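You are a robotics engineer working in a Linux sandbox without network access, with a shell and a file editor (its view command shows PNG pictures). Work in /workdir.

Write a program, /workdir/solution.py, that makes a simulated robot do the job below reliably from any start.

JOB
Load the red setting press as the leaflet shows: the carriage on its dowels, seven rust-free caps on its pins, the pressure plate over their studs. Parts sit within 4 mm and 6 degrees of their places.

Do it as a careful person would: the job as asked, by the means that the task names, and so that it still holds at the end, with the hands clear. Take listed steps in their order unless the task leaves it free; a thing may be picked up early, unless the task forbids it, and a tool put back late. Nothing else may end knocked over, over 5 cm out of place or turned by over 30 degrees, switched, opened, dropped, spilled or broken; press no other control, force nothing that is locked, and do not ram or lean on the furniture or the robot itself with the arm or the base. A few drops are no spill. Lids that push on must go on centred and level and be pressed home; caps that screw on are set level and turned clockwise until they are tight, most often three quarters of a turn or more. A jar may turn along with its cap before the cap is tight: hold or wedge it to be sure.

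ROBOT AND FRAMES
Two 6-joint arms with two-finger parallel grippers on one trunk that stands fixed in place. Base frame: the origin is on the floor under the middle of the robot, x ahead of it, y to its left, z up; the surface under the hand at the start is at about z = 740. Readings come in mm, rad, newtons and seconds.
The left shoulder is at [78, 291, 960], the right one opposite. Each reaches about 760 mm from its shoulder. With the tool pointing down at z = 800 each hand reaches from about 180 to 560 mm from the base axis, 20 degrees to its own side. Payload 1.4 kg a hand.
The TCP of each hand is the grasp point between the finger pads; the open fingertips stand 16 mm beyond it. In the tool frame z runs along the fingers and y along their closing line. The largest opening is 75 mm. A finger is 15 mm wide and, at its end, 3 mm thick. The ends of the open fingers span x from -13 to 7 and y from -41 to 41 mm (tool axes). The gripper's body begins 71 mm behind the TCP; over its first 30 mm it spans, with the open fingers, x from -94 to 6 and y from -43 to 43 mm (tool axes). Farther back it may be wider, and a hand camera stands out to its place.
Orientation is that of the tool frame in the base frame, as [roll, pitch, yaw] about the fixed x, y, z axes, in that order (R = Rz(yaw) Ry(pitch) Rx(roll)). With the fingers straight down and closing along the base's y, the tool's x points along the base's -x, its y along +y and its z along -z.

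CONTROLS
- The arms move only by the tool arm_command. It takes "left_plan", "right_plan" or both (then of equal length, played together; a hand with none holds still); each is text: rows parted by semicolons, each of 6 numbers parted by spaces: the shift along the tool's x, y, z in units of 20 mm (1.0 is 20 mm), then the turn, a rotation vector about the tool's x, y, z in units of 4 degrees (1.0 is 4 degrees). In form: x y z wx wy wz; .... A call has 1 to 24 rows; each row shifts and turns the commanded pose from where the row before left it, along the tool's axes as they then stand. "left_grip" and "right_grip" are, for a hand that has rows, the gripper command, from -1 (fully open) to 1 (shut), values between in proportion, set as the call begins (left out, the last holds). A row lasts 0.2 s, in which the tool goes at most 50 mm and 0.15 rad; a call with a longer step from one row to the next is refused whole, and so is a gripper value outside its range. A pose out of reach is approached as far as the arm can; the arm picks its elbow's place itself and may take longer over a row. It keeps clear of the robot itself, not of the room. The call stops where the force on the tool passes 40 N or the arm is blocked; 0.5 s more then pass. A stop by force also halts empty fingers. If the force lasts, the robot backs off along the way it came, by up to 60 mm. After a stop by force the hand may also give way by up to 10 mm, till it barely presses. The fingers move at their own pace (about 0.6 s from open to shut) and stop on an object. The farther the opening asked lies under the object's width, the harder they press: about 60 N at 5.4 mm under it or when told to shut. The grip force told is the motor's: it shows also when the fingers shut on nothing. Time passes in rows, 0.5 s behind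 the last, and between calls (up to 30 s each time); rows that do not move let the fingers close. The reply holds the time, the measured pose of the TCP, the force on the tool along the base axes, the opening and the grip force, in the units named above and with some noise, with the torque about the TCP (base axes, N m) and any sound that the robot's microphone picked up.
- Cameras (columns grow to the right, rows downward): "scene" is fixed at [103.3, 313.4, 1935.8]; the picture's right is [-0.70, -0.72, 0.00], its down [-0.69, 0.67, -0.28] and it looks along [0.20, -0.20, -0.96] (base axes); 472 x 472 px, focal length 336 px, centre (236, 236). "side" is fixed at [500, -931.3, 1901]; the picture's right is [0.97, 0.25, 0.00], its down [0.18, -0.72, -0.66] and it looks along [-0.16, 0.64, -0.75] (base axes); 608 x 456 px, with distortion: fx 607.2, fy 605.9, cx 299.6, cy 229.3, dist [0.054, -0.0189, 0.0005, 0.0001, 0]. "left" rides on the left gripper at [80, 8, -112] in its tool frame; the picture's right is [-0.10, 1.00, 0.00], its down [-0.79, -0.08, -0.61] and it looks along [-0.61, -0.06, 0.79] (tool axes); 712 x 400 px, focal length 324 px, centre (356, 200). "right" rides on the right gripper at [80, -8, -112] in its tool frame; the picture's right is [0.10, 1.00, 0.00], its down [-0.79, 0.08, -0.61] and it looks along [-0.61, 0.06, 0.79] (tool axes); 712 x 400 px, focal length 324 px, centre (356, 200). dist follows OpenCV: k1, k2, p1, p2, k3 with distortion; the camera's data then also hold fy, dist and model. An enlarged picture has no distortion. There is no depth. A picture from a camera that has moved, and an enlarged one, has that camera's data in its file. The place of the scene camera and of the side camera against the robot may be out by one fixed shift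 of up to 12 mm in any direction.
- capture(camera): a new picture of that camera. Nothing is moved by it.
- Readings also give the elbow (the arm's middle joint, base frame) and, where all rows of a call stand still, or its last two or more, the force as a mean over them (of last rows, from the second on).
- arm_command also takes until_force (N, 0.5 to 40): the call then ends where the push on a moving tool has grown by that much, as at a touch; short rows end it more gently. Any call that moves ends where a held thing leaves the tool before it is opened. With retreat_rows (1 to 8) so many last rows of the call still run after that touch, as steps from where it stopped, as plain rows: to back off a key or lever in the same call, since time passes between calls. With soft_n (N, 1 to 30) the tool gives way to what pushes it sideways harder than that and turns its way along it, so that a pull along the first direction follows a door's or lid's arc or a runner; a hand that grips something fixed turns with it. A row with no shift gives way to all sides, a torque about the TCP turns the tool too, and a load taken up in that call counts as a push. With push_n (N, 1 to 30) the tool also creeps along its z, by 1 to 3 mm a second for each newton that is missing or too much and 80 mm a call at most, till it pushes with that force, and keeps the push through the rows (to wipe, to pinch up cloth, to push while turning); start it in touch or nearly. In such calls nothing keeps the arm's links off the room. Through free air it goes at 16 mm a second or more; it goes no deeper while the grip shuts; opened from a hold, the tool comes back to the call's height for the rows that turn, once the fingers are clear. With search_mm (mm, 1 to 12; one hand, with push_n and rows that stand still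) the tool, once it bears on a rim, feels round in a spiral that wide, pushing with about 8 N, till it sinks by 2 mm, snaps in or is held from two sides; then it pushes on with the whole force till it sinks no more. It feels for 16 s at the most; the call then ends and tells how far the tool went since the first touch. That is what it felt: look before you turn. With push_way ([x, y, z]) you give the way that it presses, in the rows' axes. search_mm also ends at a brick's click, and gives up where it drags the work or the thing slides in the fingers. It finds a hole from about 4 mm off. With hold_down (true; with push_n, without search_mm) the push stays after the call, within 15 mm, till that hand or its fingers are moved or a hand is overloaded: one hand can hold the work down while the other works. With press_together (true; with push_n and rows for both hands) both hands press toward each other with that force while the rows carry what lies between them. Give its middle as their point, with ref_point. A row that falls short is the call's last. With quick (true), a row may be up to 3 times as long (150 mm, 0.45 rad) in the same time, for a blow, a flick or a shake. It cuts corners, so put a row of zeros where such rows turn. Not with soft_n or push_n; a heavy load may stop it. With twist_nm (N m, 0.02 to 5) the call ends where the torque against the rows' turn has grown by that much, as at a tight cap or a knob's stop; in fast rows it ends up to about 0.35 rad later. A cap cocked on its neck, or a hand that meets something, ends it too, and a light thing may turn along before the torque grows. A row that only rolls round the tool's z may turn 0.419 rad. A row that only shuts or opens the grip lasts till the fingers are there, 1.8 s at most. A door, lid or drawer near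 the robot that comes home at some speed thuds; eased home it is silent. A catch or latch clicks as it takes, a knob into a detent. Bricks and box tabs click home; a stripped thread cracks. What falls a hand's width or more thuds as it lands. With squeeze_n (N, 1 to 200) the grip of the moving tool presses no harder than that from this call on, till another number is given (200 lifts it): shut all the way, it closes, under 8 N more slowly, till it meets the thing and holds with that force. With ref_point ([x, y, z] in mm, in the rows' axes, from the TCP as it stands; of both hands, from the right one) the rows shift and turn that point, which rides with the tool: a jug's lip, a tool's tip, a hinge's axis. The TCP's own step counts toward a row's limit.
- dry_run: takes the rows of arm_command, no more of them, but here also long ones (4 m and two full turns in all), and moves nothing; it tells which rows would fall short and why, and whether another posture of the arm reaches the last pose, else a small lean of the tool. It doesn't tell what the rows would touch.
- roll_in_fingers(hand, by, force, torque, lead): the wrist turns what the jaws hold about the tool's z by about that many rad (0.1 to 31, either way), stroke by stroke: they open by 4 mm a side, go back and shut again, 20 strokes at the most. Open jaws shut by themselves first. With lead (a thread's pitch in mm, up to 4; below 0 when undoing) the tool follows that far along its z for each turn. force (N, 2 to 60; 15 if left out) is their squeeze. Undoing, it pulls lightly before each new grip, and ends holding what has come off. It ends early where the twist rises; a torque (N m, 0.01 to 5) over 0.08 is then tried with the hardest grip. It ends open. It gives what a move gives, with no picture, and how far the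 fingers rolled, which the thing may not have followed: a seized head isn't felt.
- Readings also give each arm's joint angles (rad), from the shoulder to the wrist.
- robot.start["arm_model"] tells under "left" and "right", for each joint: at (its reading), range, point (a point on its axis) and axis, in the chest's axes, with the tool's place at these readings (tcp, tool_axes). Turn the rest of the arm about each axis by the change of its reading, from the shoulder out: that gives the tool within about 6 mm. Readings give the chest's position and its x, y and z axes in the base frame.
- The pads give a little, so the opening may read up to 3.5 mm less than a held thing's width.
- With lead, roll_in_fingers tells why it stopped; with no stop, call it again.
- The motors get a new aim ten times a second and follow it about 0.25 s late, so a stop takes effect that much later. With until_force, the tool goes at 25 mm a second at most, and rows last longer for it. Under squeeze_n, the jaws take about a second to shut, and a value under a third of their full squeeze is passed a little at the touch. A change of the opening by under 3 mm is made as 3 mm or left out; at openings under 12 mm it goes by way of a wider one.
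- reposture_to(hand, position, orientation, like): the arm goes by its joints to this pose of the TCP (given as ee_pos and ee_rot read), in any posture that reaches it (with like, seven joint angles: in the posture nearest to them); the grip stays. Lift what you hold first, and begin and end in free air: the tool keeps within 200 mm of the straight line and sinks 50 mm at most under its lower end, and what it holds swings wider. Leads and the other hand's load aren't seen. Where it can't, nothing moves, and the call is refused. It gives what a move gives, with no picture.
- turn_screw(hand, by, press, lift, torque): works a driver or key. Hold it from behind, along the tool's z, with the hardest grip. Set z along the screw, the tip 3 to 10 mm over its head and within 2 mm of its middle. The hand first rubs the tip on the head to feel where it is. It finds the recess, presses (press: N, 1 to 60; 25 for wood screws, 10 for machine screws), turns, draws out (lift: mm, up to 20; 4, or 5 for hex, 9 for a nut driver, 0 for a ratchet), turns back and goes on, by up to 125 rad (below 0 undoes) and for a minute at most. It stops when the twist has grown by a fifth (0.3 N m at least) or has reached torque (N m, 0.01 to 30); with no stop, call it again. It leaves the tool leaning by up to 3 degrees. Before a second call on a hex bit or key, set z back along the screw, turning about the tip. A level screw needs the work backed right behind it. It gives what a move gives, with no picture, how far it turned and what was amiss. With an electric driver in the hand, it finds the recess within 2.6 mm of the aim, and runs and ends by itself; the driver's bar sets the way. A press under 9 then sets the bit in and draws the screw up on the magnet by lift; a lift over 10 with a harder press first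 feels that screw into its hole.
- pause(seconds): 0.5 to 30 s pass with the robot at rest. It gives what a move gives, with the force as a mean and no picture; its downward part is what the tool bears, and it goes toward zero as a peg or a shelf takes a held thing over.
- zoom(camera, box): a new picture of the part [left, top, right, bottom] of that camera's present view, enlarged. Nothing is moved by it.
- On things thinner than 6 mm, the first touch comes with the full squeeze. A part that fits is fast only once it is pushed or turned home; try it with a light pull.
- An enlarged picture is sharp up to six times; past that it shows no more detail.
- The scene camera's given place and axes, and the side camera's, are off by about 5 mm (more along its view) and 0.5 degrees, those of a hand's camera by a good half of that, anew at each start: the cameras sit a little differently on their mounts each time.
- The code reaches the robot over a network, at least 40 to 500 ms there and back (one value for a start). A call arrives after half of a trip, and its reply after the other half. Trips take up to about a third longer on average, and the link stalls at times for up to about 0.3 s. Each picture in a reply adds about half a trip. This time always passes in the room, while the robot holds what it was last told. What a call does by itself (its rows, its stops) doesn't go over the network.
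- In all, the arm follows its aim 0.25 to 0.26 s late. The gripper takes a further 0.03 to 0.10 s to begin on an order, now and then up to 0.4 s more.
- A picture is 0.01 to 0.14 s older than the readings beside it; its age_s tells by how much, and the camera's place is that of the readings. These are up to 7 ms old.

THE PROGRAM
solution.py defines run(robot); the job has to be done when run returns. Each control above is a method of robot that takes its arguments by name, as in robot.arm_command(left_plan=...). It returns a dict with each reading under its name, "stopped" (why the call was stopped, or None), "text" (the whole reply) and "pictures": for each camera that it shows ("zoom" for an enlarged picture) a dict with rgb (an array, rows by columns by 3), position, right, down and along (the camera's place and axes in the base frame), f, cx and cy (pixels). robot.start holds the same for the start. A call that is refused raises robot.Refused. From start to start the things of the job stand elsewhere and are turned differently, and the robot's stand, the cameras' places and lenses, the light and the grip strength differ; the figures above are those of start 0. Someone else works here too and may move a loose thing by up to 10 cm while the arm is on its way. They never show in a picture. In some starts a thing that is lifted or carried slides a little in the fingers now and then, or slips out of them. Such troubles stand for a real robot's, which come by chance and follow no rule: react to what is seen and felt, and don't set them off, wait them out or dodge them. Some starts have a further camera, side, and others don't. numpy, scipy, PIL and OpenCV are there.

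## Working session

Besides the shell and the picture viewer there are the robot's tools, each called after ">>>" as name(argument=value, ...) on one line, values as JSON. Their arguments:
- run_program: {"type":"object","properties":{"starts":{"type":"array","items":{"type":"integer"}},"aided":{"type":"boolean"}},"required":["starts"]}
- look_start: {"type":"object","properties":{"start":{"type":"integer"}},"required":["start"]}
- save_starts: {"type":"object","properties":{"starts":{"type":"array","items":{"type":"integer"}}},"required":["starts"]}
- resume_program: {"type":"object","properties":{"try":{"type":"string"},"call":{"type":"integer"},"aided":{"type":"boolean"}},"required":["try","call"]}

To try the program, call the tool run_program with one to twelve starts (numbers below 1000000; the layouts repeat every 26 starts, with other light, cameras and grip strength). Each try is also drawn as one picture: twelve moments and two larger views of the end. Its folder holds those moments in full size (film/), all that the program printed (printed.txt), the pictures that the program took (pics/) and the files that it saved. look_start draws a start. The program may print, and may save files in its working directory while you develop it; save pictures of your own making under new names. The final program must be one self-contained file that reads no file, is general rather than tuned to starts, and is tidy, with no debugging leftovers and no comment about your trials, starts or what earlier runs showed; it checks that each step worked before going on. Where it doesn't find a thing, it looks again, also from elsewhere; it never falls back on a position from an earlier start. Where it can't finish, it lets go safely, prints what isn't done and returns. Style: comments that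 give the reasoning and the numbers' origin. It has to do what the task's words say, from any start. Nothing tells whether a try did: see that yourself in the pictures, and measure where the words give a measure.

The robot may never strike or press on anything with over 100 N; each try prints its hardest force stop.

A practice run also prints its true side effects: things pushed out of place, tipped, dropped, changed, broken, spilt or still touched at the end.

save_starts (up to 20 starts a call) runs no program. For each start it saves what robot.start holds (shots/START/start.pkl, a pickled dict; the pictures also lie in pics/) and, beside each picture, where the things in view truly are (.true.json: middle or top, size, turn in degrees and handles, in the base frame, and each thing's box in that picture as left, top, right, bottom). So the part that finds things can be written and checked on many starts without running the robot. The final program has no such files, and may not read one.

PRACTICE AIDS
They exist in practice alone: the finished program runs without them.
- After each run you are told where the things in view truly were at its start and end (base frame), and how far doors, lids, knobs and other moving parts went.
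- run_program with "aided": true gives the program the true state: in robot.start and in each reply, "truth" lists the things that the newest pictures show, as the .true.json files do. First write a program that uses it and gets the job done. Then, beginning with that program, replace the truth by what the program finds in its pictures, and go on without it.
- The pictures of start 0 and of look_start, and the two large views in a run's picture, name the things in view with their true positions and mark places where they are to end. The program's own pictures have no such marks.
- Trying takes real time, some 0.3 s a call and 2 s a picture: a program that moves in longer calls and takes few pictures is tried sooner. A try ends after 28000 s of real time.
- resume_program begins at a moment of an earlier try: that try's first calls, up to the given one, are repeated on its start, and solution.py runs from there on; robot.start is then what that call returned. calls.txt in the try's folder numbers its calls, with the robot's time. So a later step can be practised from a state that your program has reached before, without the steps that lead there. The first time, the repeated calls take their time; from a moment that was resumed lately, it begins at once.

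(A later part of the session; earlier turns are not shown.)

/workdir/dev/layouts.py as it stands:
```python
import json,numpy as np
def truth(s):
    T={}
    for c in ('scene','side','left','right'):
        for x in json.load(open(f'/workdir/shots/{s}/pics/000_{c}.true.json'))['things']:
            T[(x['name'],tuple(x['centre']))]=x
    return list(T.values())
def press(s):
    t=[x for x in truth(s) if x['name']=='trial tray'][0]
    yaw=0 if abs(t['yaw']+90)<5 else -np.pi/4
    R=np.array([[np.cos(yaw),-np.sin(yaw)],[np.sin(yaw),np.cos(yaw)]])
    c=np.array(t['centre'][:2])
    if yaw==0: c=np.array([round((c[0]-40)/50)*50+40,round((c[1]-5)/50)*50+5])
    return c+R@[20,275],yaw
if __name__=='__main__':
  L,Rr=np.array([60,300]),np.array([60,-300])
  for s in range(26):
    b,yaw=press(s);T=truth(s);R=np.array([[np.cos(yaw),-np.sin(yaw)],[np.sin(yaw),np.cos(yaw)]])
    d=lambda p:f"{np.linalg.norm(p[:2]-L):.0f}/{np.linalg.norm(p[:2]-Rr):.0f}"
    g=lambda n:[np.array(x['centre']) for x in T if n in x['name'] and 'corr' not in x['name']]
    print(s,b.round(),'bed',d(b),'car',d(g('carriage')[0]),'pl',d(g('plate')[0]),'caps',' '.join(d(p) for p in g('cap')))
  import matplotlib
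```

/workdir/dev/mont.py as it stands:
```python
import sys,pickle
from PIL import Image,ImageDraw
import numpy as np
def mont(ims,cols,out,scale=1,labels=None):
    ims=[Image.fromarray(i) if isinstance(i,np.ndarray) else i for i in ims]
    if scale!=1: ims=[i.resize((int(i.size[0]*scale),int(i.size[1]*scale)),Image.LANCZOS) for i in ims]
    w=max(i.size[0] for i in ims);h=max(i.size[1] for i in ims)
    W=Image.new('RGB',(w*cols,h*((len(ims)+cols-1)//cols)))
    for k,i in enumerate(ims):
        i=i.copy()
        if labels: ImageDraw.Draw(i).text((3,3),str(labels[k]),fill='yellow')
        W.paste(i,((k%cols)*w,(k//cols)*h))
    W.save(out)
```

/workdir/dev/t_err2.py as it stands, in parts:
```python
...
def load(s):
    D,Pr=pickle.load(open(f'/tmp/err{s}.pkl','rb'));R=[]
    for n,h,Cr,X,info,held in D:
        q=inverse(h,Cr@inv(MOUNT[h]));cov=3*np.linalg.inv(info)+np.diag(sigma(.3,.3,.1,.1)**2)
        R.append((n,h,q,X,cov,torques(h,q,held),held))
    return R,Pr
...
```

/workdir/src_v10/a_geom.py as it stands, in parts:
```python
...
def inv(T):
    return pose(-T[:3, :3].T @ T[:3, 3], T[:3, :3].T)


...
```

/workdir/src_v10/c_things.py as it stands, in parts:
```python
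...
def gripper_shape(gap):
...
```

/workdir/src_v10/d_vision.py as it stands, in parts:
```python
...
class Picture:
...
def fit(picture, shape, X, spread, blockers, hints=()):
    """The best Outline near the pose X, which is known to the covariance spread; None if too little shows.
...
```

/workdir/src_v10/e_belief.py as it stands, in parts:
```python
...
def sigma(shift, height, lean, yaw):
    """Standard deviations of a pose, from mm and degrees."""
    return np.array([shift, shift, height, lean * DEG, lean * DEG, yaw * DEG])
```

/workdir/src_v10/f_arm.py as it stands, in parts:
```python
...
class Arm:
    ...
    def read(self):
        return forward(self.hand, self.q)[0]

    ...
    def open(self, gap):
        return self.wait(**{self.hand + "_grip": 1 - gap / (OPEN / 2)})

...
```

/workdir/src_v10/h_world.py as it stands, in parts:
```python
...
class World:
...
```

View /workdir/runs/039_start1105/film.png

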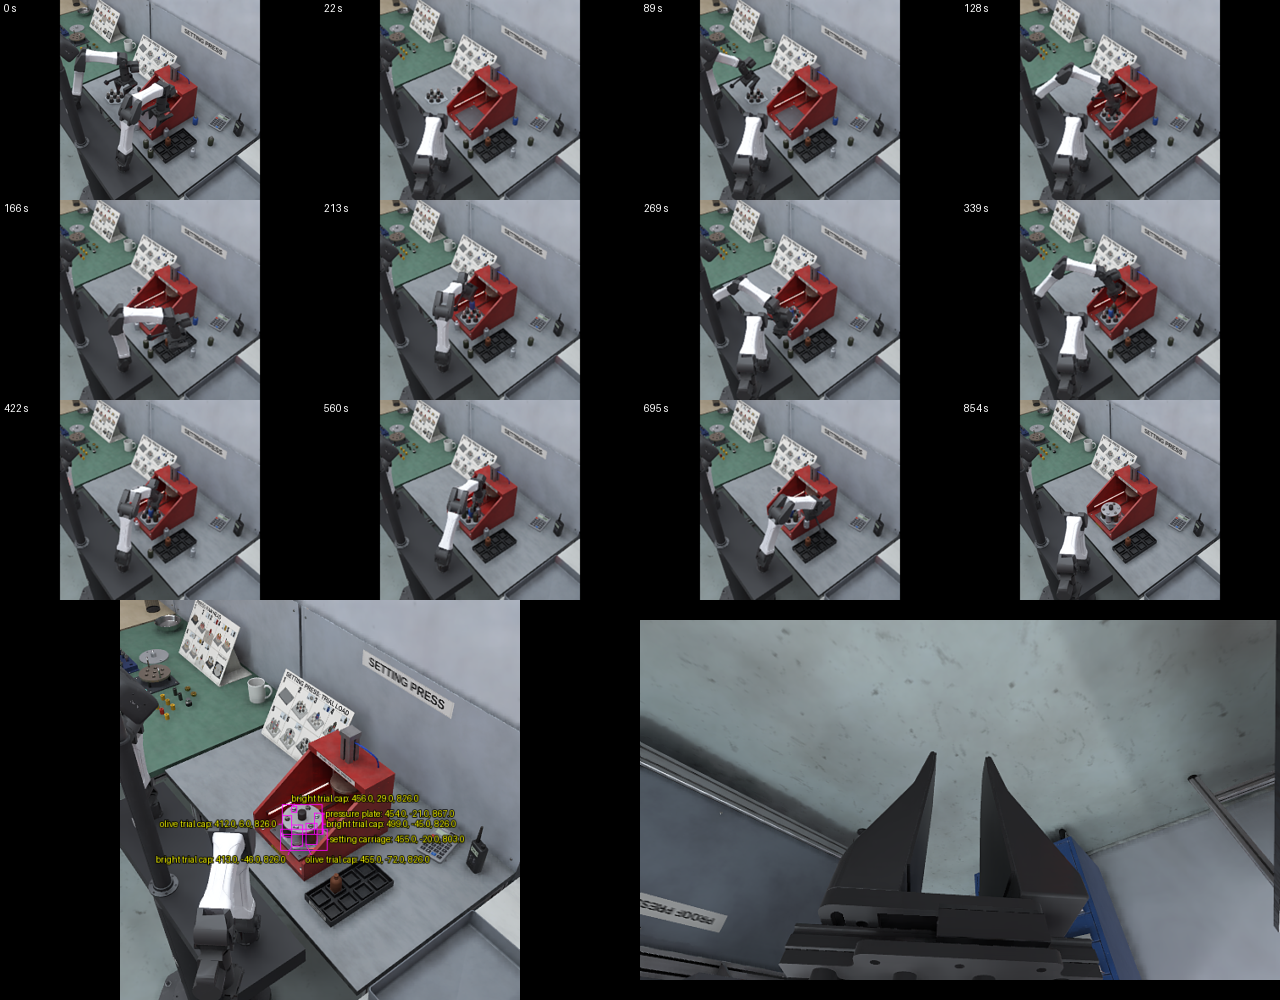

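```bash
cd /workdir; cat > dev/t_slips.py <<'EOF'
exec(open('/workdir/dev/env.py').read())
import os
class R: start=pickle.load(open('/workdir/shots/0/start.pkl','rb'))
w=World(R);M={a.hand:inv(a.mount) for a in w.arms}
for d in sorted(sum((glob.glob(a) for a in sys.argv[1:]),[])):
    ep=[];last={'left':False,'right':False}
    for f in sorted(glob.glob(d+'/pics/*_left.png')+glob.glob(d+'/pics/*_right.png'),key=lambda f:int(os.path.basename(f).split('_')[0])):
        n,h=os.path.basename(f)[:-4].split('_');D=json.load(open(f[:-4]+'.json'));D['rgb']=cv2.imread(f)[...,::-1];pic=Picture(D,None)
        sc=[fit(pic,gripper_shape(g),M[h],np.diag(sigma(2,2,.3,.3)**2),[]).score for g in (0.0,14.0,24.0,29.0,37.0,46.0,75.0)]
        shut=np.argmax(sc)==0 and sc[0]>.5
        if shut and not last[h]: ep.append(h[0]+n)
        last[h]=shut
    print(d,ep,flush=True)
EOF
export OMP_NUM_THREADS=1 OPENBLAS_NUM_THREADS=1; (echo runs/035_start513; ls -d runs/039_*) | timeout 570 xargs -P 2 -n 1 python3 dev/t_slips.py | sort
```

```text
runs/035_start513 ['l075', 'l208', 'l369', 'l552']
runs/039_start1100 ['r098', 'l408']
runs/039_start1101 []
runs/039_start1102 []
runs/039_start1103 []
runs/039_start1104 ['r111', 'r181']
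runs/039_start1105 ['l164', 'l433']
runs/039_start1106 []
runs/039_start1107 ['l060']
runs/039_start1108 ['r236', 'r383', 'r397']
runs/039_start1109 ['r220', 'r531']
runs/039_start1110 ['r098']
runs/039_start1111 []
```

```bash
cd /workdir; cmp solution.py dev/final_v10.py && echo same; wc -l solution.py; ls runs | tail -5; grep -n -i -E "open\(|pickle|np\.load|imread|imwrite|truth|debug|TODO" solution.py | head -20
```

```text
same
1969 solution.py
039_start1107
039_start1108
039_start1109
039_start1110
039_start1111
803:    def open(self, gap):
1754:        arm.open(holds.opening)
1756:        if arm.open(0) or not holds.gripped(arm.gap):
1757:            arm.open(min(OPEN, max(holds.opening, arm.gap + 9)))
1790:        arm.open(0)
1843:        arm.open(arm.holds.opening)
1857:        arm.open(0)
1928:    def load_press(self, todo):
1929:        """The leaflet's steps in their order; each is struck off todo when it is done."""
1933:        todo.pop(0)
1939:            todo.pop(0)
1949:        todo.pop(0)
1958:    todo = ["the carriage"] + [f"the {colour} cap of pin {pin}" for pin, colour in CAPS] + ["the pressure plate"]
1960:        job.load_press(todo)
1962:        print(f"Stopped: {trouble}. Not in place: {', '.join(todo)}.")
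1968:    if not todo:
```

```bash
cd /workdir; sed -n 1,140p solution.py
```

```text
"""Loads the setting press: the carriage on its dowels, seven rust-free caps on its pins, the plate on their studs.

The arms' readings are several degrees out and the parts have only 2 mm of play, so nothing is placed blind.
Edge models of the things are fitted to the pictures, and one Kalman filter ties together what the cameras see,
where they sit and how the joints err.  Each part is found, looked at from close by, taken in a hold that is free
both where it stands and where it goes, lowered while the hand's camera sees it and its seat together, and checked.
What has been moved, has slipped or sits askew is sought again and taken anew.
"""
import collections
import contextlib
import functools
import itertools
import math

import cv2
import numpy as np
from scipy.spatial import ConvexHull
from scipy.spatial.distance import cdist
from scipy.spatial.transform import Rotation

# ======================================================================================
# Frames.  Lengths are in mm, angles in rad; a pose is a 4 x 4 matrix.
# ======================================================================================
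DEG = math.pi / 180
UP = np.array([0.0, 0.0, 1.0])
HANDS = ("left", "right")


def pose(p=(0, 0, 0), R=None):
    T = np.eye(4)
    T[:3, 3] = p
    if R is not None:
        T[:3, :3] = R
    return T


def inv(T):
    return pose(-T[:3, :3].T @ T[:3, 3], T[:3, :3].T)


def apply(T, P):
    return np.asarray(P, float) @ T[:3, :3].T + T[:3, 3]


def turn(v):
    return cv2.Rodrigues(np.asarray(v, float))[0]


def turn_vector(R):
    return Rotation.from_matrix(R).as_rotvec()


def rot_z(a):
    return turn([0.0, 0.0, a])


def flat(x, y, z, yaw=0.0):
    """Pose of a thing that stands upright."""
    return pose((x, y, z), rot_z(yaw))


def yaw_of(T):
    return math.atan2(T[1, 0], T[0, 0])


def lean_of(T):
    return math.acos(min(1.0, max(-1.0, T[2, 2])))


def wrap(a, period=2 * math.pi):
    return (a + period / 2) % period - period / 2


def unit(v):
    return v / np.maximum(np.linalg.norm(v, axis=-1, keepdims=True), 1e-9)


def nudge(T, d):
    """T shifted by d[:3] and turned by d[3:] about its own origin, both along the outer axes."""
    return pose(T[:3, 3] + d[:3], turn(d[3:]) @ T[:3, :3])


def offset(A, B):
    """The d for which nudge(A, d) is B."""
    return np.r_[B[:3, 3] - A[:3, 3], turn_vector(B[:3, :3] @ A[:3, :3].T)]


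def shifted(T, v):
    T = np.array(T)
    T[..., :3, 3] += v
    return T


def tool_axes(heading, tilt):
    """Fingers down with the camera at the back, then swung forward by tilt, toward heading.
    The closing line stays level, so an upright round thing can be held at any tilt."""
    return rot_z(heading) @ turn([0.0, -tilt, 0.0]) @ np.diag([-1.0, 1.0, -1.0])


# ======================================================================================
# Arm kinematics.  Link sizes and joint ranges are those of robot.start["arm_model"].
# Joints here: azimuth, shoulder, elbow, wrist pitch, wrist swing, roll (the last two 0 when straight).
# ======================================================================================
ARM_BASE = {"left": np.array([60.0, 300.0, 960.0]), "right": np.array([60.0, -300.0, 960.0])}
SHOULDER_OUT, UPPER_ARM, FOREARM, FOREARM_BEND = 20.0, 264.0, 252.3, 0.2398
WRIST_LINK, TCP_ALONG, TCP_ASIDE = 74.0, 166.2, 44.3
JOINT_LOW = np.array([-2.58, -1.536, 0.035, -1.536, -1.536, -2.059])
JOINT_HIGH = np.array([2.58, 2.059, 3.054, 1.536, 1.536, 2.059])


def forward(hand, q):
    """Tool pose, a point on each joint's axis, and those axes; q may be an array of postures."""
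    q = np.moveaxis(q, -1, 0)[..., None]
    out = np.cos(q[0]) * (1, 0, 0) + np.sin(q[0]) * (0, 1, 0)
    side = np.cos(q[0]) * (0, 1, 0) - np.sin(q[0]) * (1, 0, 0)
    way = lambda a: np.sin(a) * out + np.cos(a) * UP
    pitch = q[1] + q[2] + q[3]
    base = ARM_BASE[hand] + 0 * out
    shoulder = base + SHOULDER_OUT * out
    elbow = shoulder + UPPER_ARM * way(q[1])
    wrist = elbow + FOREARM * way(q[1] + q[2] - FOREARM_BEND)
    knuckle = wrist + WRIST_LINK * way(pitch)
    x0 = way(pitch + math.pi / 2)
    z = np.cos(q[4]) * way(pitch) + np.sin(q[4]) * side
    y0 = np.cos(q[4]) * side - np.sin(q[4]) * way(pitch)
    x = np.cos(q[5]) * x0 + np.sin(q[5]) * y0
    y = np.cos(q[5]) * y0 - np.sin(q[5]) * x0
    T = np.tile(np.eye(4), x.shape[:-1] + (1, 1))
    T[..., :3, :] = np.stack([x, y, z, knuckle + TCP_ALONG * z + TCP_ASIDE * x], -1)
    return (T, np.stack([base, shoulder, elbow, wrist, knuckle, knuckle], -2),
            np.stack([UP + 0 * out, side, side, side, -x0, z], -2))


def inverse(hand, T):
    """Joint angles (elbow up) for tool poses; where the links are too short, the elbow comes out straight."""
    x, _, z, tcp = np.moveaxis(np.asarray(T)[..., :3, :], -1, 0)
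    k = tcp - TCP_ALONG * z - TCP_ASIDE * x - ARM_BASE[hand]
    azimuth = np.arctan2(k[..., 1], k[..., 0])
    outward = lambda v: v[..., 0] * np.cos(azimuth) + v[..., 1] * np.sin(azimuth)
    sideways = lambda v: v[..., 1] * np.cos(azimuth) - v[..., 0] * np.sin(azimuth)
```

>>> run_program(starts=[1112,1113,1114,1115,1116,1117,1118,1119,1120,1121,1122,1123], aided=false)

```text
start 1112: the program ran to its end; ended at 905 s after 401 calls; force stops 0; side effects: none; picture: runs/040_start1112/film.png
truly, at the start (base frame, mm): setting carriage middle [348.0, 533.0, 769.0], turned 53.0 degrees; blue datum cap middle [613.0, -209.0, 779.0], turned -24.0 degrees; olive trial cap middle [294.0, 252.0, 779.0], turned -156.0 degrees; bright trial cap middle [431.0, -204.0, 779.0], turned 133.0 degrees; olive trial cap middle [642.0, -37.0, 779.0], turned -137.0 degrees; bright trial cap middle [295.0, 110.0, 779.0], turned 159.0 degrees; olive trial cap middle [360.0, -254.0, 779.0], turned -25.0 degrees; bright trial cap middle [690.0, -118.0, 779.0], turned 81.0 degrees; pressure plate middle [567.0, 501.0, 758.0], turned -48.0 degrees; laundry crate middle [450.0, -545.0, 775.0], turned -90.0 degrees; corroded trial cap middle [408.0, -63.0, 785.0], turned -90.0 degrees; trial tray middle [440.0, -95.0, 755.0], turned -90.0 degrees
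truly, at the end (base frame, mm): setting carriage middle [455.0, 179.0, 803.0], turned -90.0 degrees; blue datum cap middle [455.0, 179.0, 826.0], turned 5.0 degrees; olive trial cap middle [498.0, 205.0, 826.0], turned -66.0 degrees; bright trial cap middle [455.0, 229.0, 826.0], turned 136.0 degrees; olive trial cap middle [412.0, 203.0, 826.0], turned -99.0 degrees; bright trial cap middle [498.0, 153.0, 826.0], turned -116.0 degrees; olive trial cap middle [455.0, 128.0, 826.0], turned 94.0 degrees; bright trial cap middle [411.0, 154.0, 826.0], turned 110.0 degrees; pressure plate middle [454.0, 178.0, 867.0], turned -90.0 degrees
The press is loaded.

start 1113: the program ran to its end; ended at 609 s after 334 calls; force stops 0; side effects: none; picture: runs/040_start1113/film.png
truly, at the start (base frame, mm): setting carriage middle [325.0, 556.0, 769.0], turned -6.0 degrees; blue datum cap middle [325.0, -135.0, 779.0], turned 50.0 degrees; olive trial cap middle [420.0, 103.0, 779.0], turned -150.0 degrees; bright trial cap middle [331.0, 304.0, 779.0], turned -114.0 degrees; olive trial cap middle [299.0, 239.0, 779.0], turned 100.0 degrees; bright trial cap middle [623.0, 19.0, 779.0], turned 75.0 degrees; olive trial cap middle [535.0, 111.0, 779.0], turned -11.0 degrees; bright trial cap middle [508.0, -130.0, 779.0], turned -135.0 degrees; pressure plate middle [577.0, 534.0, 758.0], turned -99.0 degrees; laundry crate middle [450.0, -445.0, 775.0], turned -90.0 degrees; corroded trial cap middle [408.0, 37.0, 785.0], turned -90.0 degrees; trial tray middle [440.0, 5.0, 755.0], turned -90.0 degrees
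truly, at the end (base frame, mm): setting carriage middle [455.0, 280.0, 803.0], turned -90.0 degrees; blue datum cap middle [455.0, 280.0, 826.0], turned 109.0 degrees; olive trial cap middle [455.0, 229.0, 826.0], turned 92.0 degrees; bright trial cap middle [498.0, 255.0, 826.0], turned -44.0 degrees; olive trial cap middle [497.0, 306.0, 826.0], turned -160.0 degrees; bright trial cap middle [412.0, 255.0, 826.0], turned 145.0 degrees; olive trial cap middle [411.0, 303.0, 826.0], turned -11.0 degrees; bright trial cap middle [454.0, 329.0, 826.0], turned -145.0 degrees; pressure plate middle [455.0, 280.0, 867.0], turned -89.0 degrees
The press is loaded.

start 1114: the program ran to its end; ended at 2763 s after 936 calls; force stops 0; side effects: sp cap6 on the floor; picture: runs/040_start1114/film.png
truly, at the start (base frame, mm): setting carriage middle [321.0, 349.0, 769.0], turned -73.0 degrees; blue datum cap middle [423.0, -332.0, 779.0], turned 95.0 degrees; olive trial cap middle [261.0, -162.0, 779.0], turned 30.0 degrees; bright trial cap middle [230.0, -61.0, 779.0], turned -64.0 degrees; olive trial cap middle [321.0, -390.0, 779.0], turned 108.0 degrees; bright trial cap middle [218.0, -314.0, 779.0], turned 145.0 degrees; olive trial cap middle [600.0, -217.0, 779.0], turned 53.0 degrees; bright trial cap middle [273.0, 7.0, 779.0], turned -151.0 degrees; pressure plate middle [543.0, 320.0, 758.0], turned -18.0 degrees; corroded trial cap middle [369.0, -214.0, 785.0], turned -89.0 degrees; trial tray middle [402.0, -244.0, 755.0], turned -89.0 degrees
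truly, at the end (base frame, mm): setting carriage middle [405.0, 30.0, 803.0], turned -90.0 degrees; blue datum cap middle [405.0, 29.0, 826.0], turned 86.0 degrees; olive trial cap middle [448.0, 55.0, 826.0], turned 113.0 degrees; bright trial cap middle [449.0, 5.0, 826.0], turned 9.0 degrees; olive trial cap middle [361.0, 54.0, 826.0], turned -102.0 degrees; bright trial cap middle [405.0, 79.0, 826.0], turned -84.0 degrees; olive trial cap middle [404.0, -20.0, 826.0], turned 77.0 degrees; bright trial cap middle [314.0, -195.0, 18.0], turned -141.0 degrees; pressure plate middle [543.0, 320.0, 758.0], turned -18.0 degrees
Stopped: no such cap is to be seen within reach. Not in place: the bright cap of pin 4, the pressure plate.

start 1115: the program ran to its end; ended at 1830 s after 622 calls; force stops 0; side effects: none; picture: runs/040_start1115/film.png
truly, at the start (base frame, mm): setting carriage middle [271.0, 362.0, 769.0], turned 121.0 degrees; blue datum cap middle [365.0, -355.0, 779.0], turned -124.0 degrees; olive trial cap middle [211.0, -345.0, 779.0], turned 133.0 degrees; bright trial cap middle [278.0, -331.0, 779.0], turned -1.0 degrees; olive trial cap middle [231.0, -35.0, 779.0], turned -109.0 degrees; bright trial cap middle [201.0, 35.0, 779.0], turned 57.0 degrees; olive trial cap middle [520.0, -117.0, 779.0], turned -117.0 degrees; bright trial cap middle [564.0, -185.0, 779.0], turned -106.0 degrees; pressure plate middle [459.0, 441.0, 758.0], turned 4.0 degrees; laundry crate middle [350.0, -645.0, 775.0], turned -90.0 degrees; corroded trial cap middle [309.0, -163.0, 785.0], turned -90.0 degrees; trial tray middle [340.0, -195.0, 755.0], turned -90.0 degrees
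truly, at the end (base frame, mm): setting carriage middle [356.0, 80.0, 803.0], turned -90.0 degrees; blue datum cap middle [356.0, 80.0, 826.0], turned 31.0 degrees; olive trial cap middle [329.0, -190.0, 782.0], turned -38.0 degrees; bright trial cap middle [272.0, -332.0, 779.0], turned 0.0 degrees; olive trial cap middle [399.0, 103.0, 826.0], turned 172.0 degrees; bright trial cap middle [201.0, 35.0, 779.0], turned 57.0 degrees; olive trial cap middle [355.0, 28.0, 826.0], turned -176.0 degrees; bright trial cap middle [564.0, -185.0, 779.0], turned -106.0 degrees; pressure plate middle [459.0, 441.0, 758.0], turned 4.0 degrees
Stopped: no such cap is to be seen within reach. Not in place: the olive cap of pin 3, the bright cap of pin 6, the bright cap of pin 2, the bright cap of pin 4, the pressure plate.

start 1116: the program ran to its end; ended at 859 s after 430 calls; force stops 0; side effects: none; picture: runs/040_start1116/film.png
truly, at the start (base frame, mm): setting carriage middle [249.0, 251.0, 769.0], turned -81.0 degrees; blue datum cap middle [558.0, -195.0, 779.0], turned -151.0 degrees; olive trial cap middle [231.0, -233.0, 779.0], turned -144.0 degrees; bright trial cap middle [573.0, -320.0, 779.0], turned -59.0 degrees; olive trial cap middle [348.0, -416.0, 779.0], turned -125.0 degrees; bright trial cap middle [228.0, -84.0, 779.0], turned 134.0 degrees; olive trial cap middle [251.0, -165.0, 779.0], turned -170.0 degrees; bright trial cap middle [539.0, -453.0, 779.0], turned -175.0 degrees; pressure plate middle [414.0, 365.0, 758.0], turned -89.0 degrees; corroded trial cap middle [359.0, -263.0, 785.0], turned -90.0 degrees; trial tray middle [390.0, -295.0, 755.0], turned -90.0 degrees
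truly, at the end (base frame, mm): setting carriage middle [406.0, -20.0, 803.0], turned -90.0 degrees; olive trial cap middle [361.0, 5.0, 826.0], turned -124.0 degrees; bright trial cap middle [362.0, -44.0, 826.0], turned -13.0 degrees; olive trial cap middle [404.0, -70.0, 826.0], turned -145.0 degrees; bright trial cap middle [405.0, 29.0, 826.0], turned -156.0 degrees; olive trial cap middle [448.0, 5.0, 826.0], turned -130.0 degrees; bright trial cap middle [448.0, -45.0, 826.0], turned -116.0 degrees; pressure plate middle [404.0, -20.0, 867.0], turned 150.0 degrees
The press is loaded.

start 1117: the program ran to its end; ended at 698 s after 372 calls; force stops 0; side effects: none; picture: runs/040_start1117/film.png
truly, at the start (base frame, mm): setting carriage middle [291.0, 390.0, 769.0], turned -17.0 degrees; blue datum cap middle [577.0, -210.0, 779.0], turned -65.0 degrees; olive trial cap middle [331.0, -45.0, 779.0], turned -84.0 degrees; bright trial cap middle [256.0, 5.0, 779.0], turned -53.0 degrees; olive trial cap middle [419.0, -321.0, 779.0], turned 136.0 degrees; bright trial cap middle [239.0, 74.0, 779.0], turned -16.0 degrees; olive trial cap middle [524.0, -52.0, 779.0], turned -20.0 degrees; bright trial cap middle [226.0, -147.0, 779.0], turned 175.0 degrees; pressure plate middle [488.0, 547.0, 758.0], turned 166.0 degrees; laundry crate middle [400.0, -595.0, 775.0], turned -90.0 degrees; corroded trial cap middle [359.0, -113.0, 785.0], turned -90.0 degrees; trial tray middle [390.0, -145.0, 755.0], turned -90.0 degrees
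truly, at the end (base frame, mm): setting carriage middle [405.0, 130.0, 803.0], turned -90.0 degrees; olive trial cap middle [404.0, 78.0, 826.0], turned -116.0 degrees; bright trial cap middle [447.0, 103.0, 826.0], turned 25.0 degrees; olive trial cap middle [448.0, 153.0, 826.0], turned -115.0 degrees; bright trial cap middle [404.0, 179.0, 826.0], turned 70.0 degrees; olive trial cap middle [361.0, 153.0, 826.0], turned -71.0 degrees; bright trial cap middle [362.0, 105.0, 826.0], turned -56.0 degrees; pressure plate middle [403.0, 129.0, 867.0], turned 150.0 degrees
The press is loaded.

start 1118: the program ran to its end; ended at 823 s after 430 calls; force stops 0; side effects: none; picture: runs/040_start1118/film.png
truly, at the start (base frame, mm): setting carriage middle [296.0, 318.0, 769.0], turned -109.0 degrees; blue datum cap middle [350.0, -358.0, 779.0], turned -175.0 degrees; olive trial cap middle [370.0, -148.0, 779.0], turned 72.0 degrees; bright trial cap middle [221.0, -303.0, 779.0], turned 175.0 degrees; olive trial cap middle [271.0, -67.0, 779.0], turned 29.0 degrees; bright trial cap middle [578.0, -237.0, 779.0], turned 65.0 degrees; olive trial cap middle [262.0, -403.0, 779.0], turned -65.0 degrees; bright trial cap middle [247.0, -148.0, 779.0], turned -43.0 degrees; pressure plate middle [501.0, 421.0, 758.0], turned 63.0 degrees; corroded trial cap middle [358.0, -213.0, 785.0], turned -90.0 degrees; trial tray middle [390.0, -245.0, 755.0], turned -90.0 degrees
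truly, at the end (base frame, mm): setting carriage middle [405.0, 30.0, 803.0], turned -90.0 degrees; blue datum cap middle [404.0, 29.0, 826.0], turned -46.0 degrees; olive trial cap middle [362.0, 54.0, 826.0], turned 10.0 degrees; bright trial cap middle [362.0, 5.0, 826.0], turned -56.0 degrees; olive trial cap middle [448.0, 54.0, 826.0], turned 77.0 degrees; bright trial cap middle [448.0, 6.0, 826.0], turned 92.0 degrees; olive trial cap middle [405.0, -20.0, 826.0], turned 102.0 degrees; bright trial cap middle [405.0, 79.0, 826.0], turned 15.0 degrees; pressure plate middle [404.0, 28.0, 867.0], turned 30.0 degrees
The press is loaded.

start 1119: the program ran to its end; ended at 734 s after 391 calls; force stops 0; side effects: none; picture: runs/040_start1119/film.png
truly, at the start (base frame, mm): setting carriage middle [405.0, 390.0, 769.0], turned 173.0 degrees; blue datum cap middle [556.0, -56.0, 779.0], turned -82.0 degrees; olive trial cap middle [329.0, 139.0, 779.0], turned 137.0 degrees; bright trial cap middle [335.0, -176.0, 779.0], turned -123.0 degrees; olive trial cap middle [443.0, -56.0, 779.0], turned 88.0 degrees; bright trial cap middle [499.0, -302.0, 779.0], turned -165.0 degrees; olive trial cap middle [662.0, -90.0, 779.0], turned -110.0 degrees; bright trial cap middle [323.0, 4.0, 779.0], turned 57.0 degrees; pressure plate middle [588.0, 446.0, 758.0], turned -77.0 degrees; laundry crate middle [500.0, -595.0, 775.0], turned -90.0 degrees; corroded trial cap middle [459.0, -114.0, 785.0], turned -90.0 degrees; trial tray middle [490.0, -146.0, 755.0], turned -90.0 degrees
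truly, at the end (base frame, mm): setting carriage middle [505.0, 130.0, 803.0], turned -90.0 degrees; blue datum cap middle [504.0, 129.0, 826.0], turned -123.0 degrees; olive trial cap middle [548.0, 156.0, 826.0], turned -144.0 degrees; bright trial cap middle [504.0, 180.0, 826.0], turned -74.0 degrees; olive trial cap middle [505.0, 79.0, 826.0], turned 39.0 degrees; bright trial cap middle [463.0, 104.0, 826.0], turned -155.0 degrees; olive trial cap middle [462.0, 154.0, 826.0], turned -81.0 degrees; bright trial cap middle [548.0, 104.0, 826.0], turned 126.0 degrees; pressure plate middle [505.0, 130.0, 867.0], turned -89.0 degrees
The press is loaded.

start 1120: the program ran to its end; ended at 1284 s after 560 calls; force stops 0; side effects: none; picture: runs/040_start1120/film.png
truly, at the start (base frame, mm): setting carriage middle [304.0, 259.0, 769.0], turned -157.0 degrees; blue datum cap middle [501.0, -191.0, 779.0], turned -64.0 degrees; olive trial cap middle [261.0, -117.0, 779.0], turned -140.0 degrees; bright trial cap middle [605.0, -293.0, 779.0], turned -49.0 degrees; olive trial cap middle [216.0, -215.0, 779.0], turned -179.0 degrees; bright trial cap middle [252.0, -454.0, 779.0], turned 112.0 degrees; olive trial cap middle [457.0, -416.0, 779.0], turned 162.0 degrees; bright trial cap middle [348.0, -192.0, 779.0], turned -25.0 degrees; pressure plate middle [540.0, 307.0, 758.0], turned 125.0 degrees; corroded trial cap middle [358.0, -263.0, 785.0], turned -90.0 degrees; trial tray middle [390.0, -295.0, 755.0], turned -90.0 degrees; laundry crate middle [400.0, -745.0, 775.0], turned -90.0 degrees
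truly, at the end (base frame, mm): setting carriage middle [406.0, -20.0, 803.0], turned -90.0 degrees; olive trial cap middle [449.0, 5.0, 826.0], turned -99.0 degrees; bright trial cap middle [449.0, -45.0, 826.0], turned -43.0 degrees; olive trial cap middle [404.0, -69.0, 826.0], turned -57.0 degrees; bright trial cap middle [364.0, -45.0, 826.0], turned 179.0 degrees; olive trial cap middle [361.0, 5.0, 826.0], turned 70.0 degrees; bright trial cap middle [405.0, 30.0, 826.0], turned -93.0 degrees; pressure plate middle [405.0, -20.0, 867.0], turned 90.0 degrees
The press is loaded.

start 1121: the program ran to its end; ended at 906 s after 439 calls; force stops 0; side effects: none; picture: runs/040_start1121/film.png
truly, at the start (base frame, mm): setting carriage middle [360.0, 410.0, 769.0], turned 74.0 degrees; blue datum cap middle [650.0, -140.0, 779.0], turned -9.0 degrees; olive trial cap middle [309.0, -156.0, 779.0], turned -113.0 degrees; bright trial cap middle [441.0, -145.0, 779.0], turned 172.0 degrees; olive trial cap middle [608.0, -293.0, 779.0], turned -47.0 degrees; bright trial cap middle [278.0, -222.0, 779.0], turned 97.0 degrees; olive trial cap middle [430.0, -357.0, 779.0], turned -170.0 degrees; bright trial cap middle [654.0, -207.0, 779.0], turned 60.0 degrees; pressure plate middle [557.0, 330.0, 758.0], turned -62.0 degrees; corroded trial cap middle [408.0, -213.0, 785.0], turned -90.0 degrees; trial tray middle [440.0, -245.0, 755.0], turned -90.0 degrees; laundry crate middle [450.0, -695.0, 775.0], turned -90.0 degrees
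truly, at the end (base frame, mm): setting carriage middle [456.0, 30.0, 803.0], turned -90.0 degrees; blue datum cap middle [456.0, 29.0, 826.0], turned -59.0 degrees; olive trial cap middle [499.0, 55.0, 826.0], turned -93.0 degrees; bright trial cap middle [411.0, 5.0, 826.0], turned 93.0 degrees; olive trial cap middle [412.0, 53.0, 826.0], turned 3.0 degrees; bright trial cap middle [498.0, 4.0, 826.0], turned 146.0 degrees; olive trial cap middle [455.0, -22.0, 826.0], turned -79.0 degrees; bright trial cap middle [456.0, 79.0, 826.0], turned 69.0 degrees; pressure plate middle [455.0, 29.0, 867.0], turned -91.0 degrees
The press is loaded.

start 1122: the program ran to its end; ended at 673 s after 345 calls; force stops 0; side effects: none; picture: runs/040_start1122/film.png
truly, at the start (base frame, mm): setting carriage middle [383.0, 650.0, 769.0], turned 109.0 degrees; blue datum cap middle [410.0, -29.0, 785.0], turned -132.0 degrees; olive trial cap middle [289.0, 129.0, 779.0], turned -91.0 degrees; bright trial cap middle [294.0, 185.0, 779.0], turned 2.0 degrees; olive trial cap middle [659.0, 64.0, 779.0], turned -117.0 degrees; bright trial cap middle [314.0, -125.0, 779.0], turned 177.0 degrees; olive trial cap middle [631.0, -55.0, 779.0], turned 33.0 degrees; bright trial cap middle [427.0, -158.0, 779.0], turned -114.0 degrees; pressure plate middle [571.0, 607.0, 758.0], turned -90.0 degrees; laundry crate middle [450.0, -445.0, 775.0], turned -90.0 degrees; corroded trial cap middle [408.0, 36.0, 785.0], turned -90.0 degrees; trial tray middle [440.0, 5.0, 755.0], turned -90.0 degrees
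truly, at the end (base frame, mm): setting carriage middle [455.0, 280.0, 803.0], turned -90.0 degrees; blue datum cap middle [455.0, 280.0, 826.0], turned -92.0 degrees; olive trial cap middle [498.0, 305.0, 826.0], turned 30.0 degrees; bright trial cap middle [455.0, 328.0, 826.0], turned -48.0 degrees; olive trial cap middle [412.0, 306.0, 826.0], turned 173.0 degrees; bright trial cap middle [498.0, 254.0, 826.0], turned -124.0 degrees; olive trial cap middle [455.0, 231.0, 826.0], turned -7.0 degrees; bright trial cap middle [412.0, 254.0, 826.0], turned -127.0 degrees; pressure plate middle [455.0, 280.0, 867.0], turned -90.0 degrees
The press is loaded.

start 1123: the program ran to its end; ended at 807 s after 414 calls; force stops 0; side effects: none; picture: runs/040_start1123/film.png
truly, at the start (base frame, mm): setting carriage middle [296.0, 558.0, 769.0], turned -11.0 degrees; blue datum cap middle [478.0, 151.0, 779.0], turned 124.0 degrees; olive trial cap middle [279.0, 419.0, 779.0], turned -164.0 degrees; bright trial cap middle [235.0, 211.0, 779.0], turned 28.0 degrees; olive trial cap middle [636.0, 117.0, 779.0], turned 53.0 degrees; bright trial cap middle [505.0, -67.0, 779.0], turned -14.0 degrees; olive trial cap middle [369.0, -111.0, 779.0], turned -159.0 degrees; bright trial cap middle [602.0, 45.0, 779.0], turned -177.0 degrees; pressure plate middle [481.0, 669.0, 758.0], turned -15.0 degrees; laundry crate middle [400.0, -395.0, 775.0], turned -90.0 degrees; corroded trial cap middle [358.0, 87.0, 785.0], turned -90.0 degrees; trial tray middle [390.0, 55.0, 755.0], turned -90.0 degrees
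truly, at the end (base frame, mm): setting carriage middle [405.0, 329.0, 803.0], turned -90.0 degrees; olive trial cap middle [405.0, 280.0, 826.0], turned -105.0 degrees; bright trial cap middle [362.0, 304.0, 826.0], turned -53.0 degrees; olive trial cap middle [361.0, 355.0, 826.0], turned -8.0 degrees; bright trial cap middle [448.0, 305.0, 826.0], turned -25.0 degrees; olive trial cap middle [447.0, 354.0, 826.0], turned -92.0 degrees; bright trial cap middle [405.0, 380.0, 826.0], turned -78.0 degrees; pressure plate middle [404.0, 330.0, 867.0], turned 30.0 degrees
The press is loaded.
```

View /workdir/runs/040_start1114/film.png

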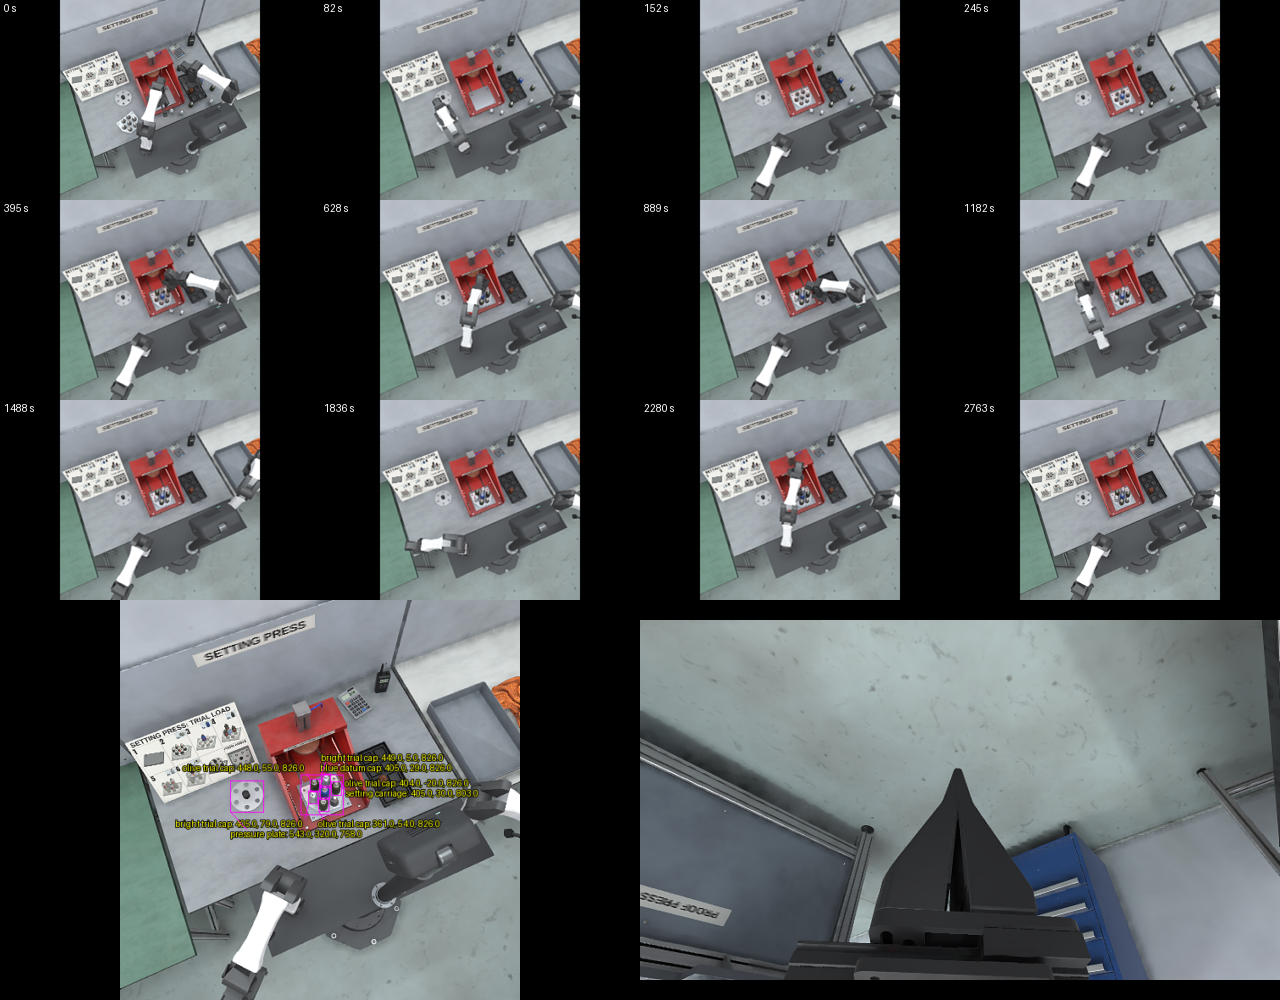

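View /workdir/runs/040_start1115/film.png

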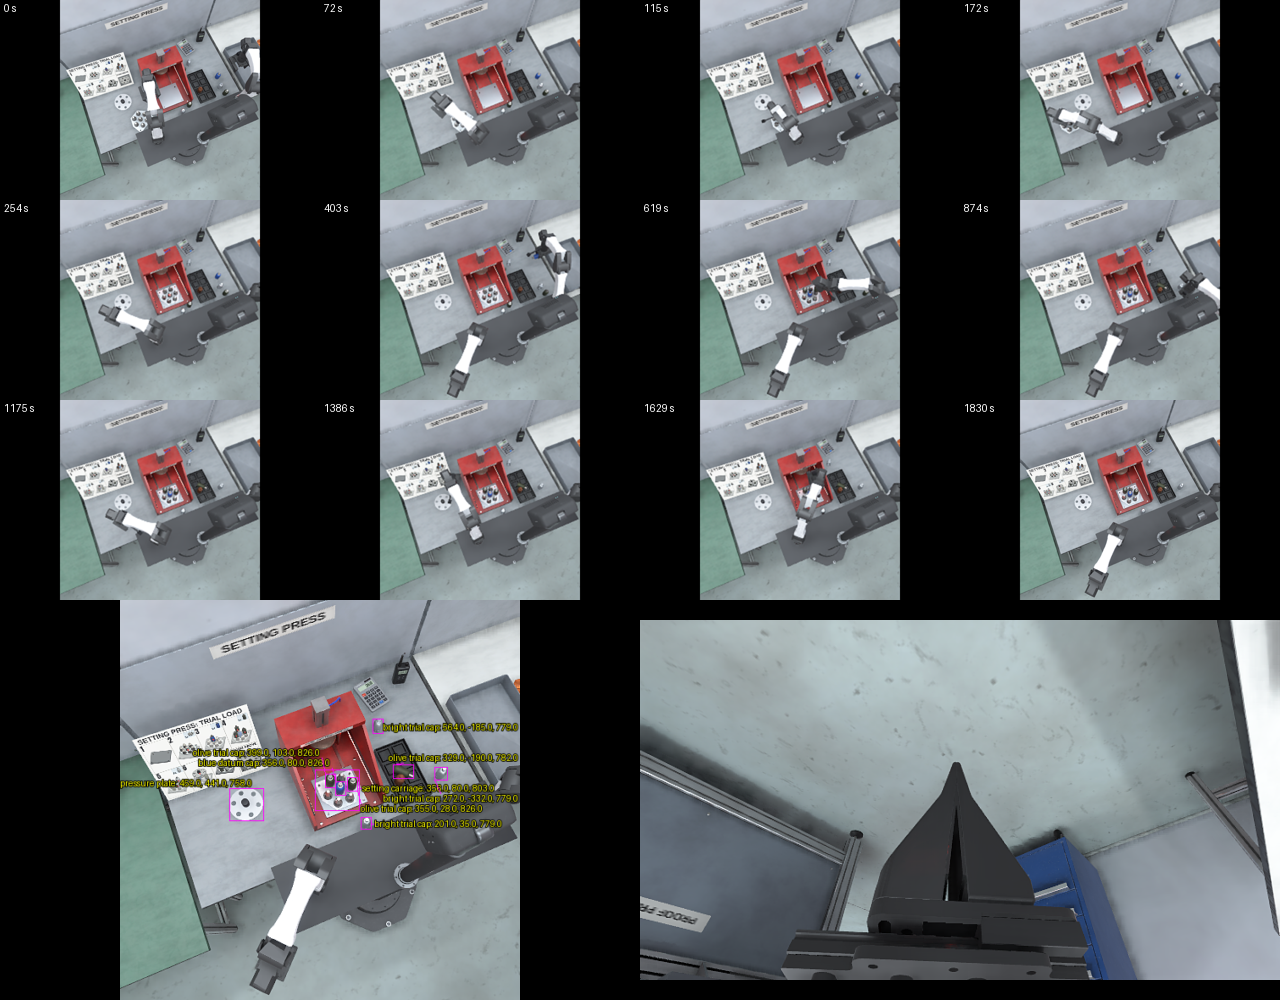

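```bash
cd /workdir; ls src dev; wc -l src/*; ls runs/040_start1114 | head; cat dev/build.sh; head -5 runs/040_start1114/calls.txt | cut -c1-300; ls runs/040_start1114/pics | wc -l; nproc
```

```text
dev:
ba.py
base.py
base2.py
build.sh
crop.py
ed.py
env.py
final_v10.py
final_v9.py
fit0.py
layouts.py
mont.py
pics.py
pmodel.py
rect.py
s.sh
t_ba.py
t_board.py
t_board2.py
t_col.py
t_col2.py
t_disc.py
t_ekf.py
t_err.py
t_err2.py
t_fall.py
t_fall2.py
t_fall3.py
t_fallen.py
t_fallen2.py
t_fallen3.py
t_first.py
t_first2.py
t_gap.py
t_ghost.py
t_groove.py
t_hard.py
t_lying.py
t_mc.py
t_mc2.py
t_mc3.py
t_pin.py
t_plan.py
t_press.py
t_prop.py
t_rows.py
t_scan.py
t_score.py
t_slips.py
t_thin.py
t_tilt.py
x_debug.py
x_drop.py
x_ghost.py
x_land.py
x_resume.py
x_soft.py
x_step.py
x_survey.py

src:
a_geom.py
b_shapes.py
c_things.py
d_vision.py
e_belief.py
f_arm.py
g_plan.py
h_world.py
i_job.py
   151 src/a_geom.py
   107 src/b_shapes.py
   124 src/c_things.py
   201 src/d_vision.py
    78 src/e_belief.py
   176 src/f_arm.py
   245 src/g_plan.py
   359 src/h_world.py
   528 src/i_job.py
  1969 total
calls.txt
film
film.png
pics
printed.txt
solution.py
#!/bin/bash
# usage: build.sh [extra dev files]
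cd /workdir; cat src/[a-z]_*.py "$@" > solution.py; python3 -c "import ast;ast.parse(open('solution.py').read())" && wc -l solution.py
1 5.2 s arm_command
2 10.0 s arm_command
3 15.0 s arm_command
4 18.9 s arm_command
5 18.9 s capture
638
2
```

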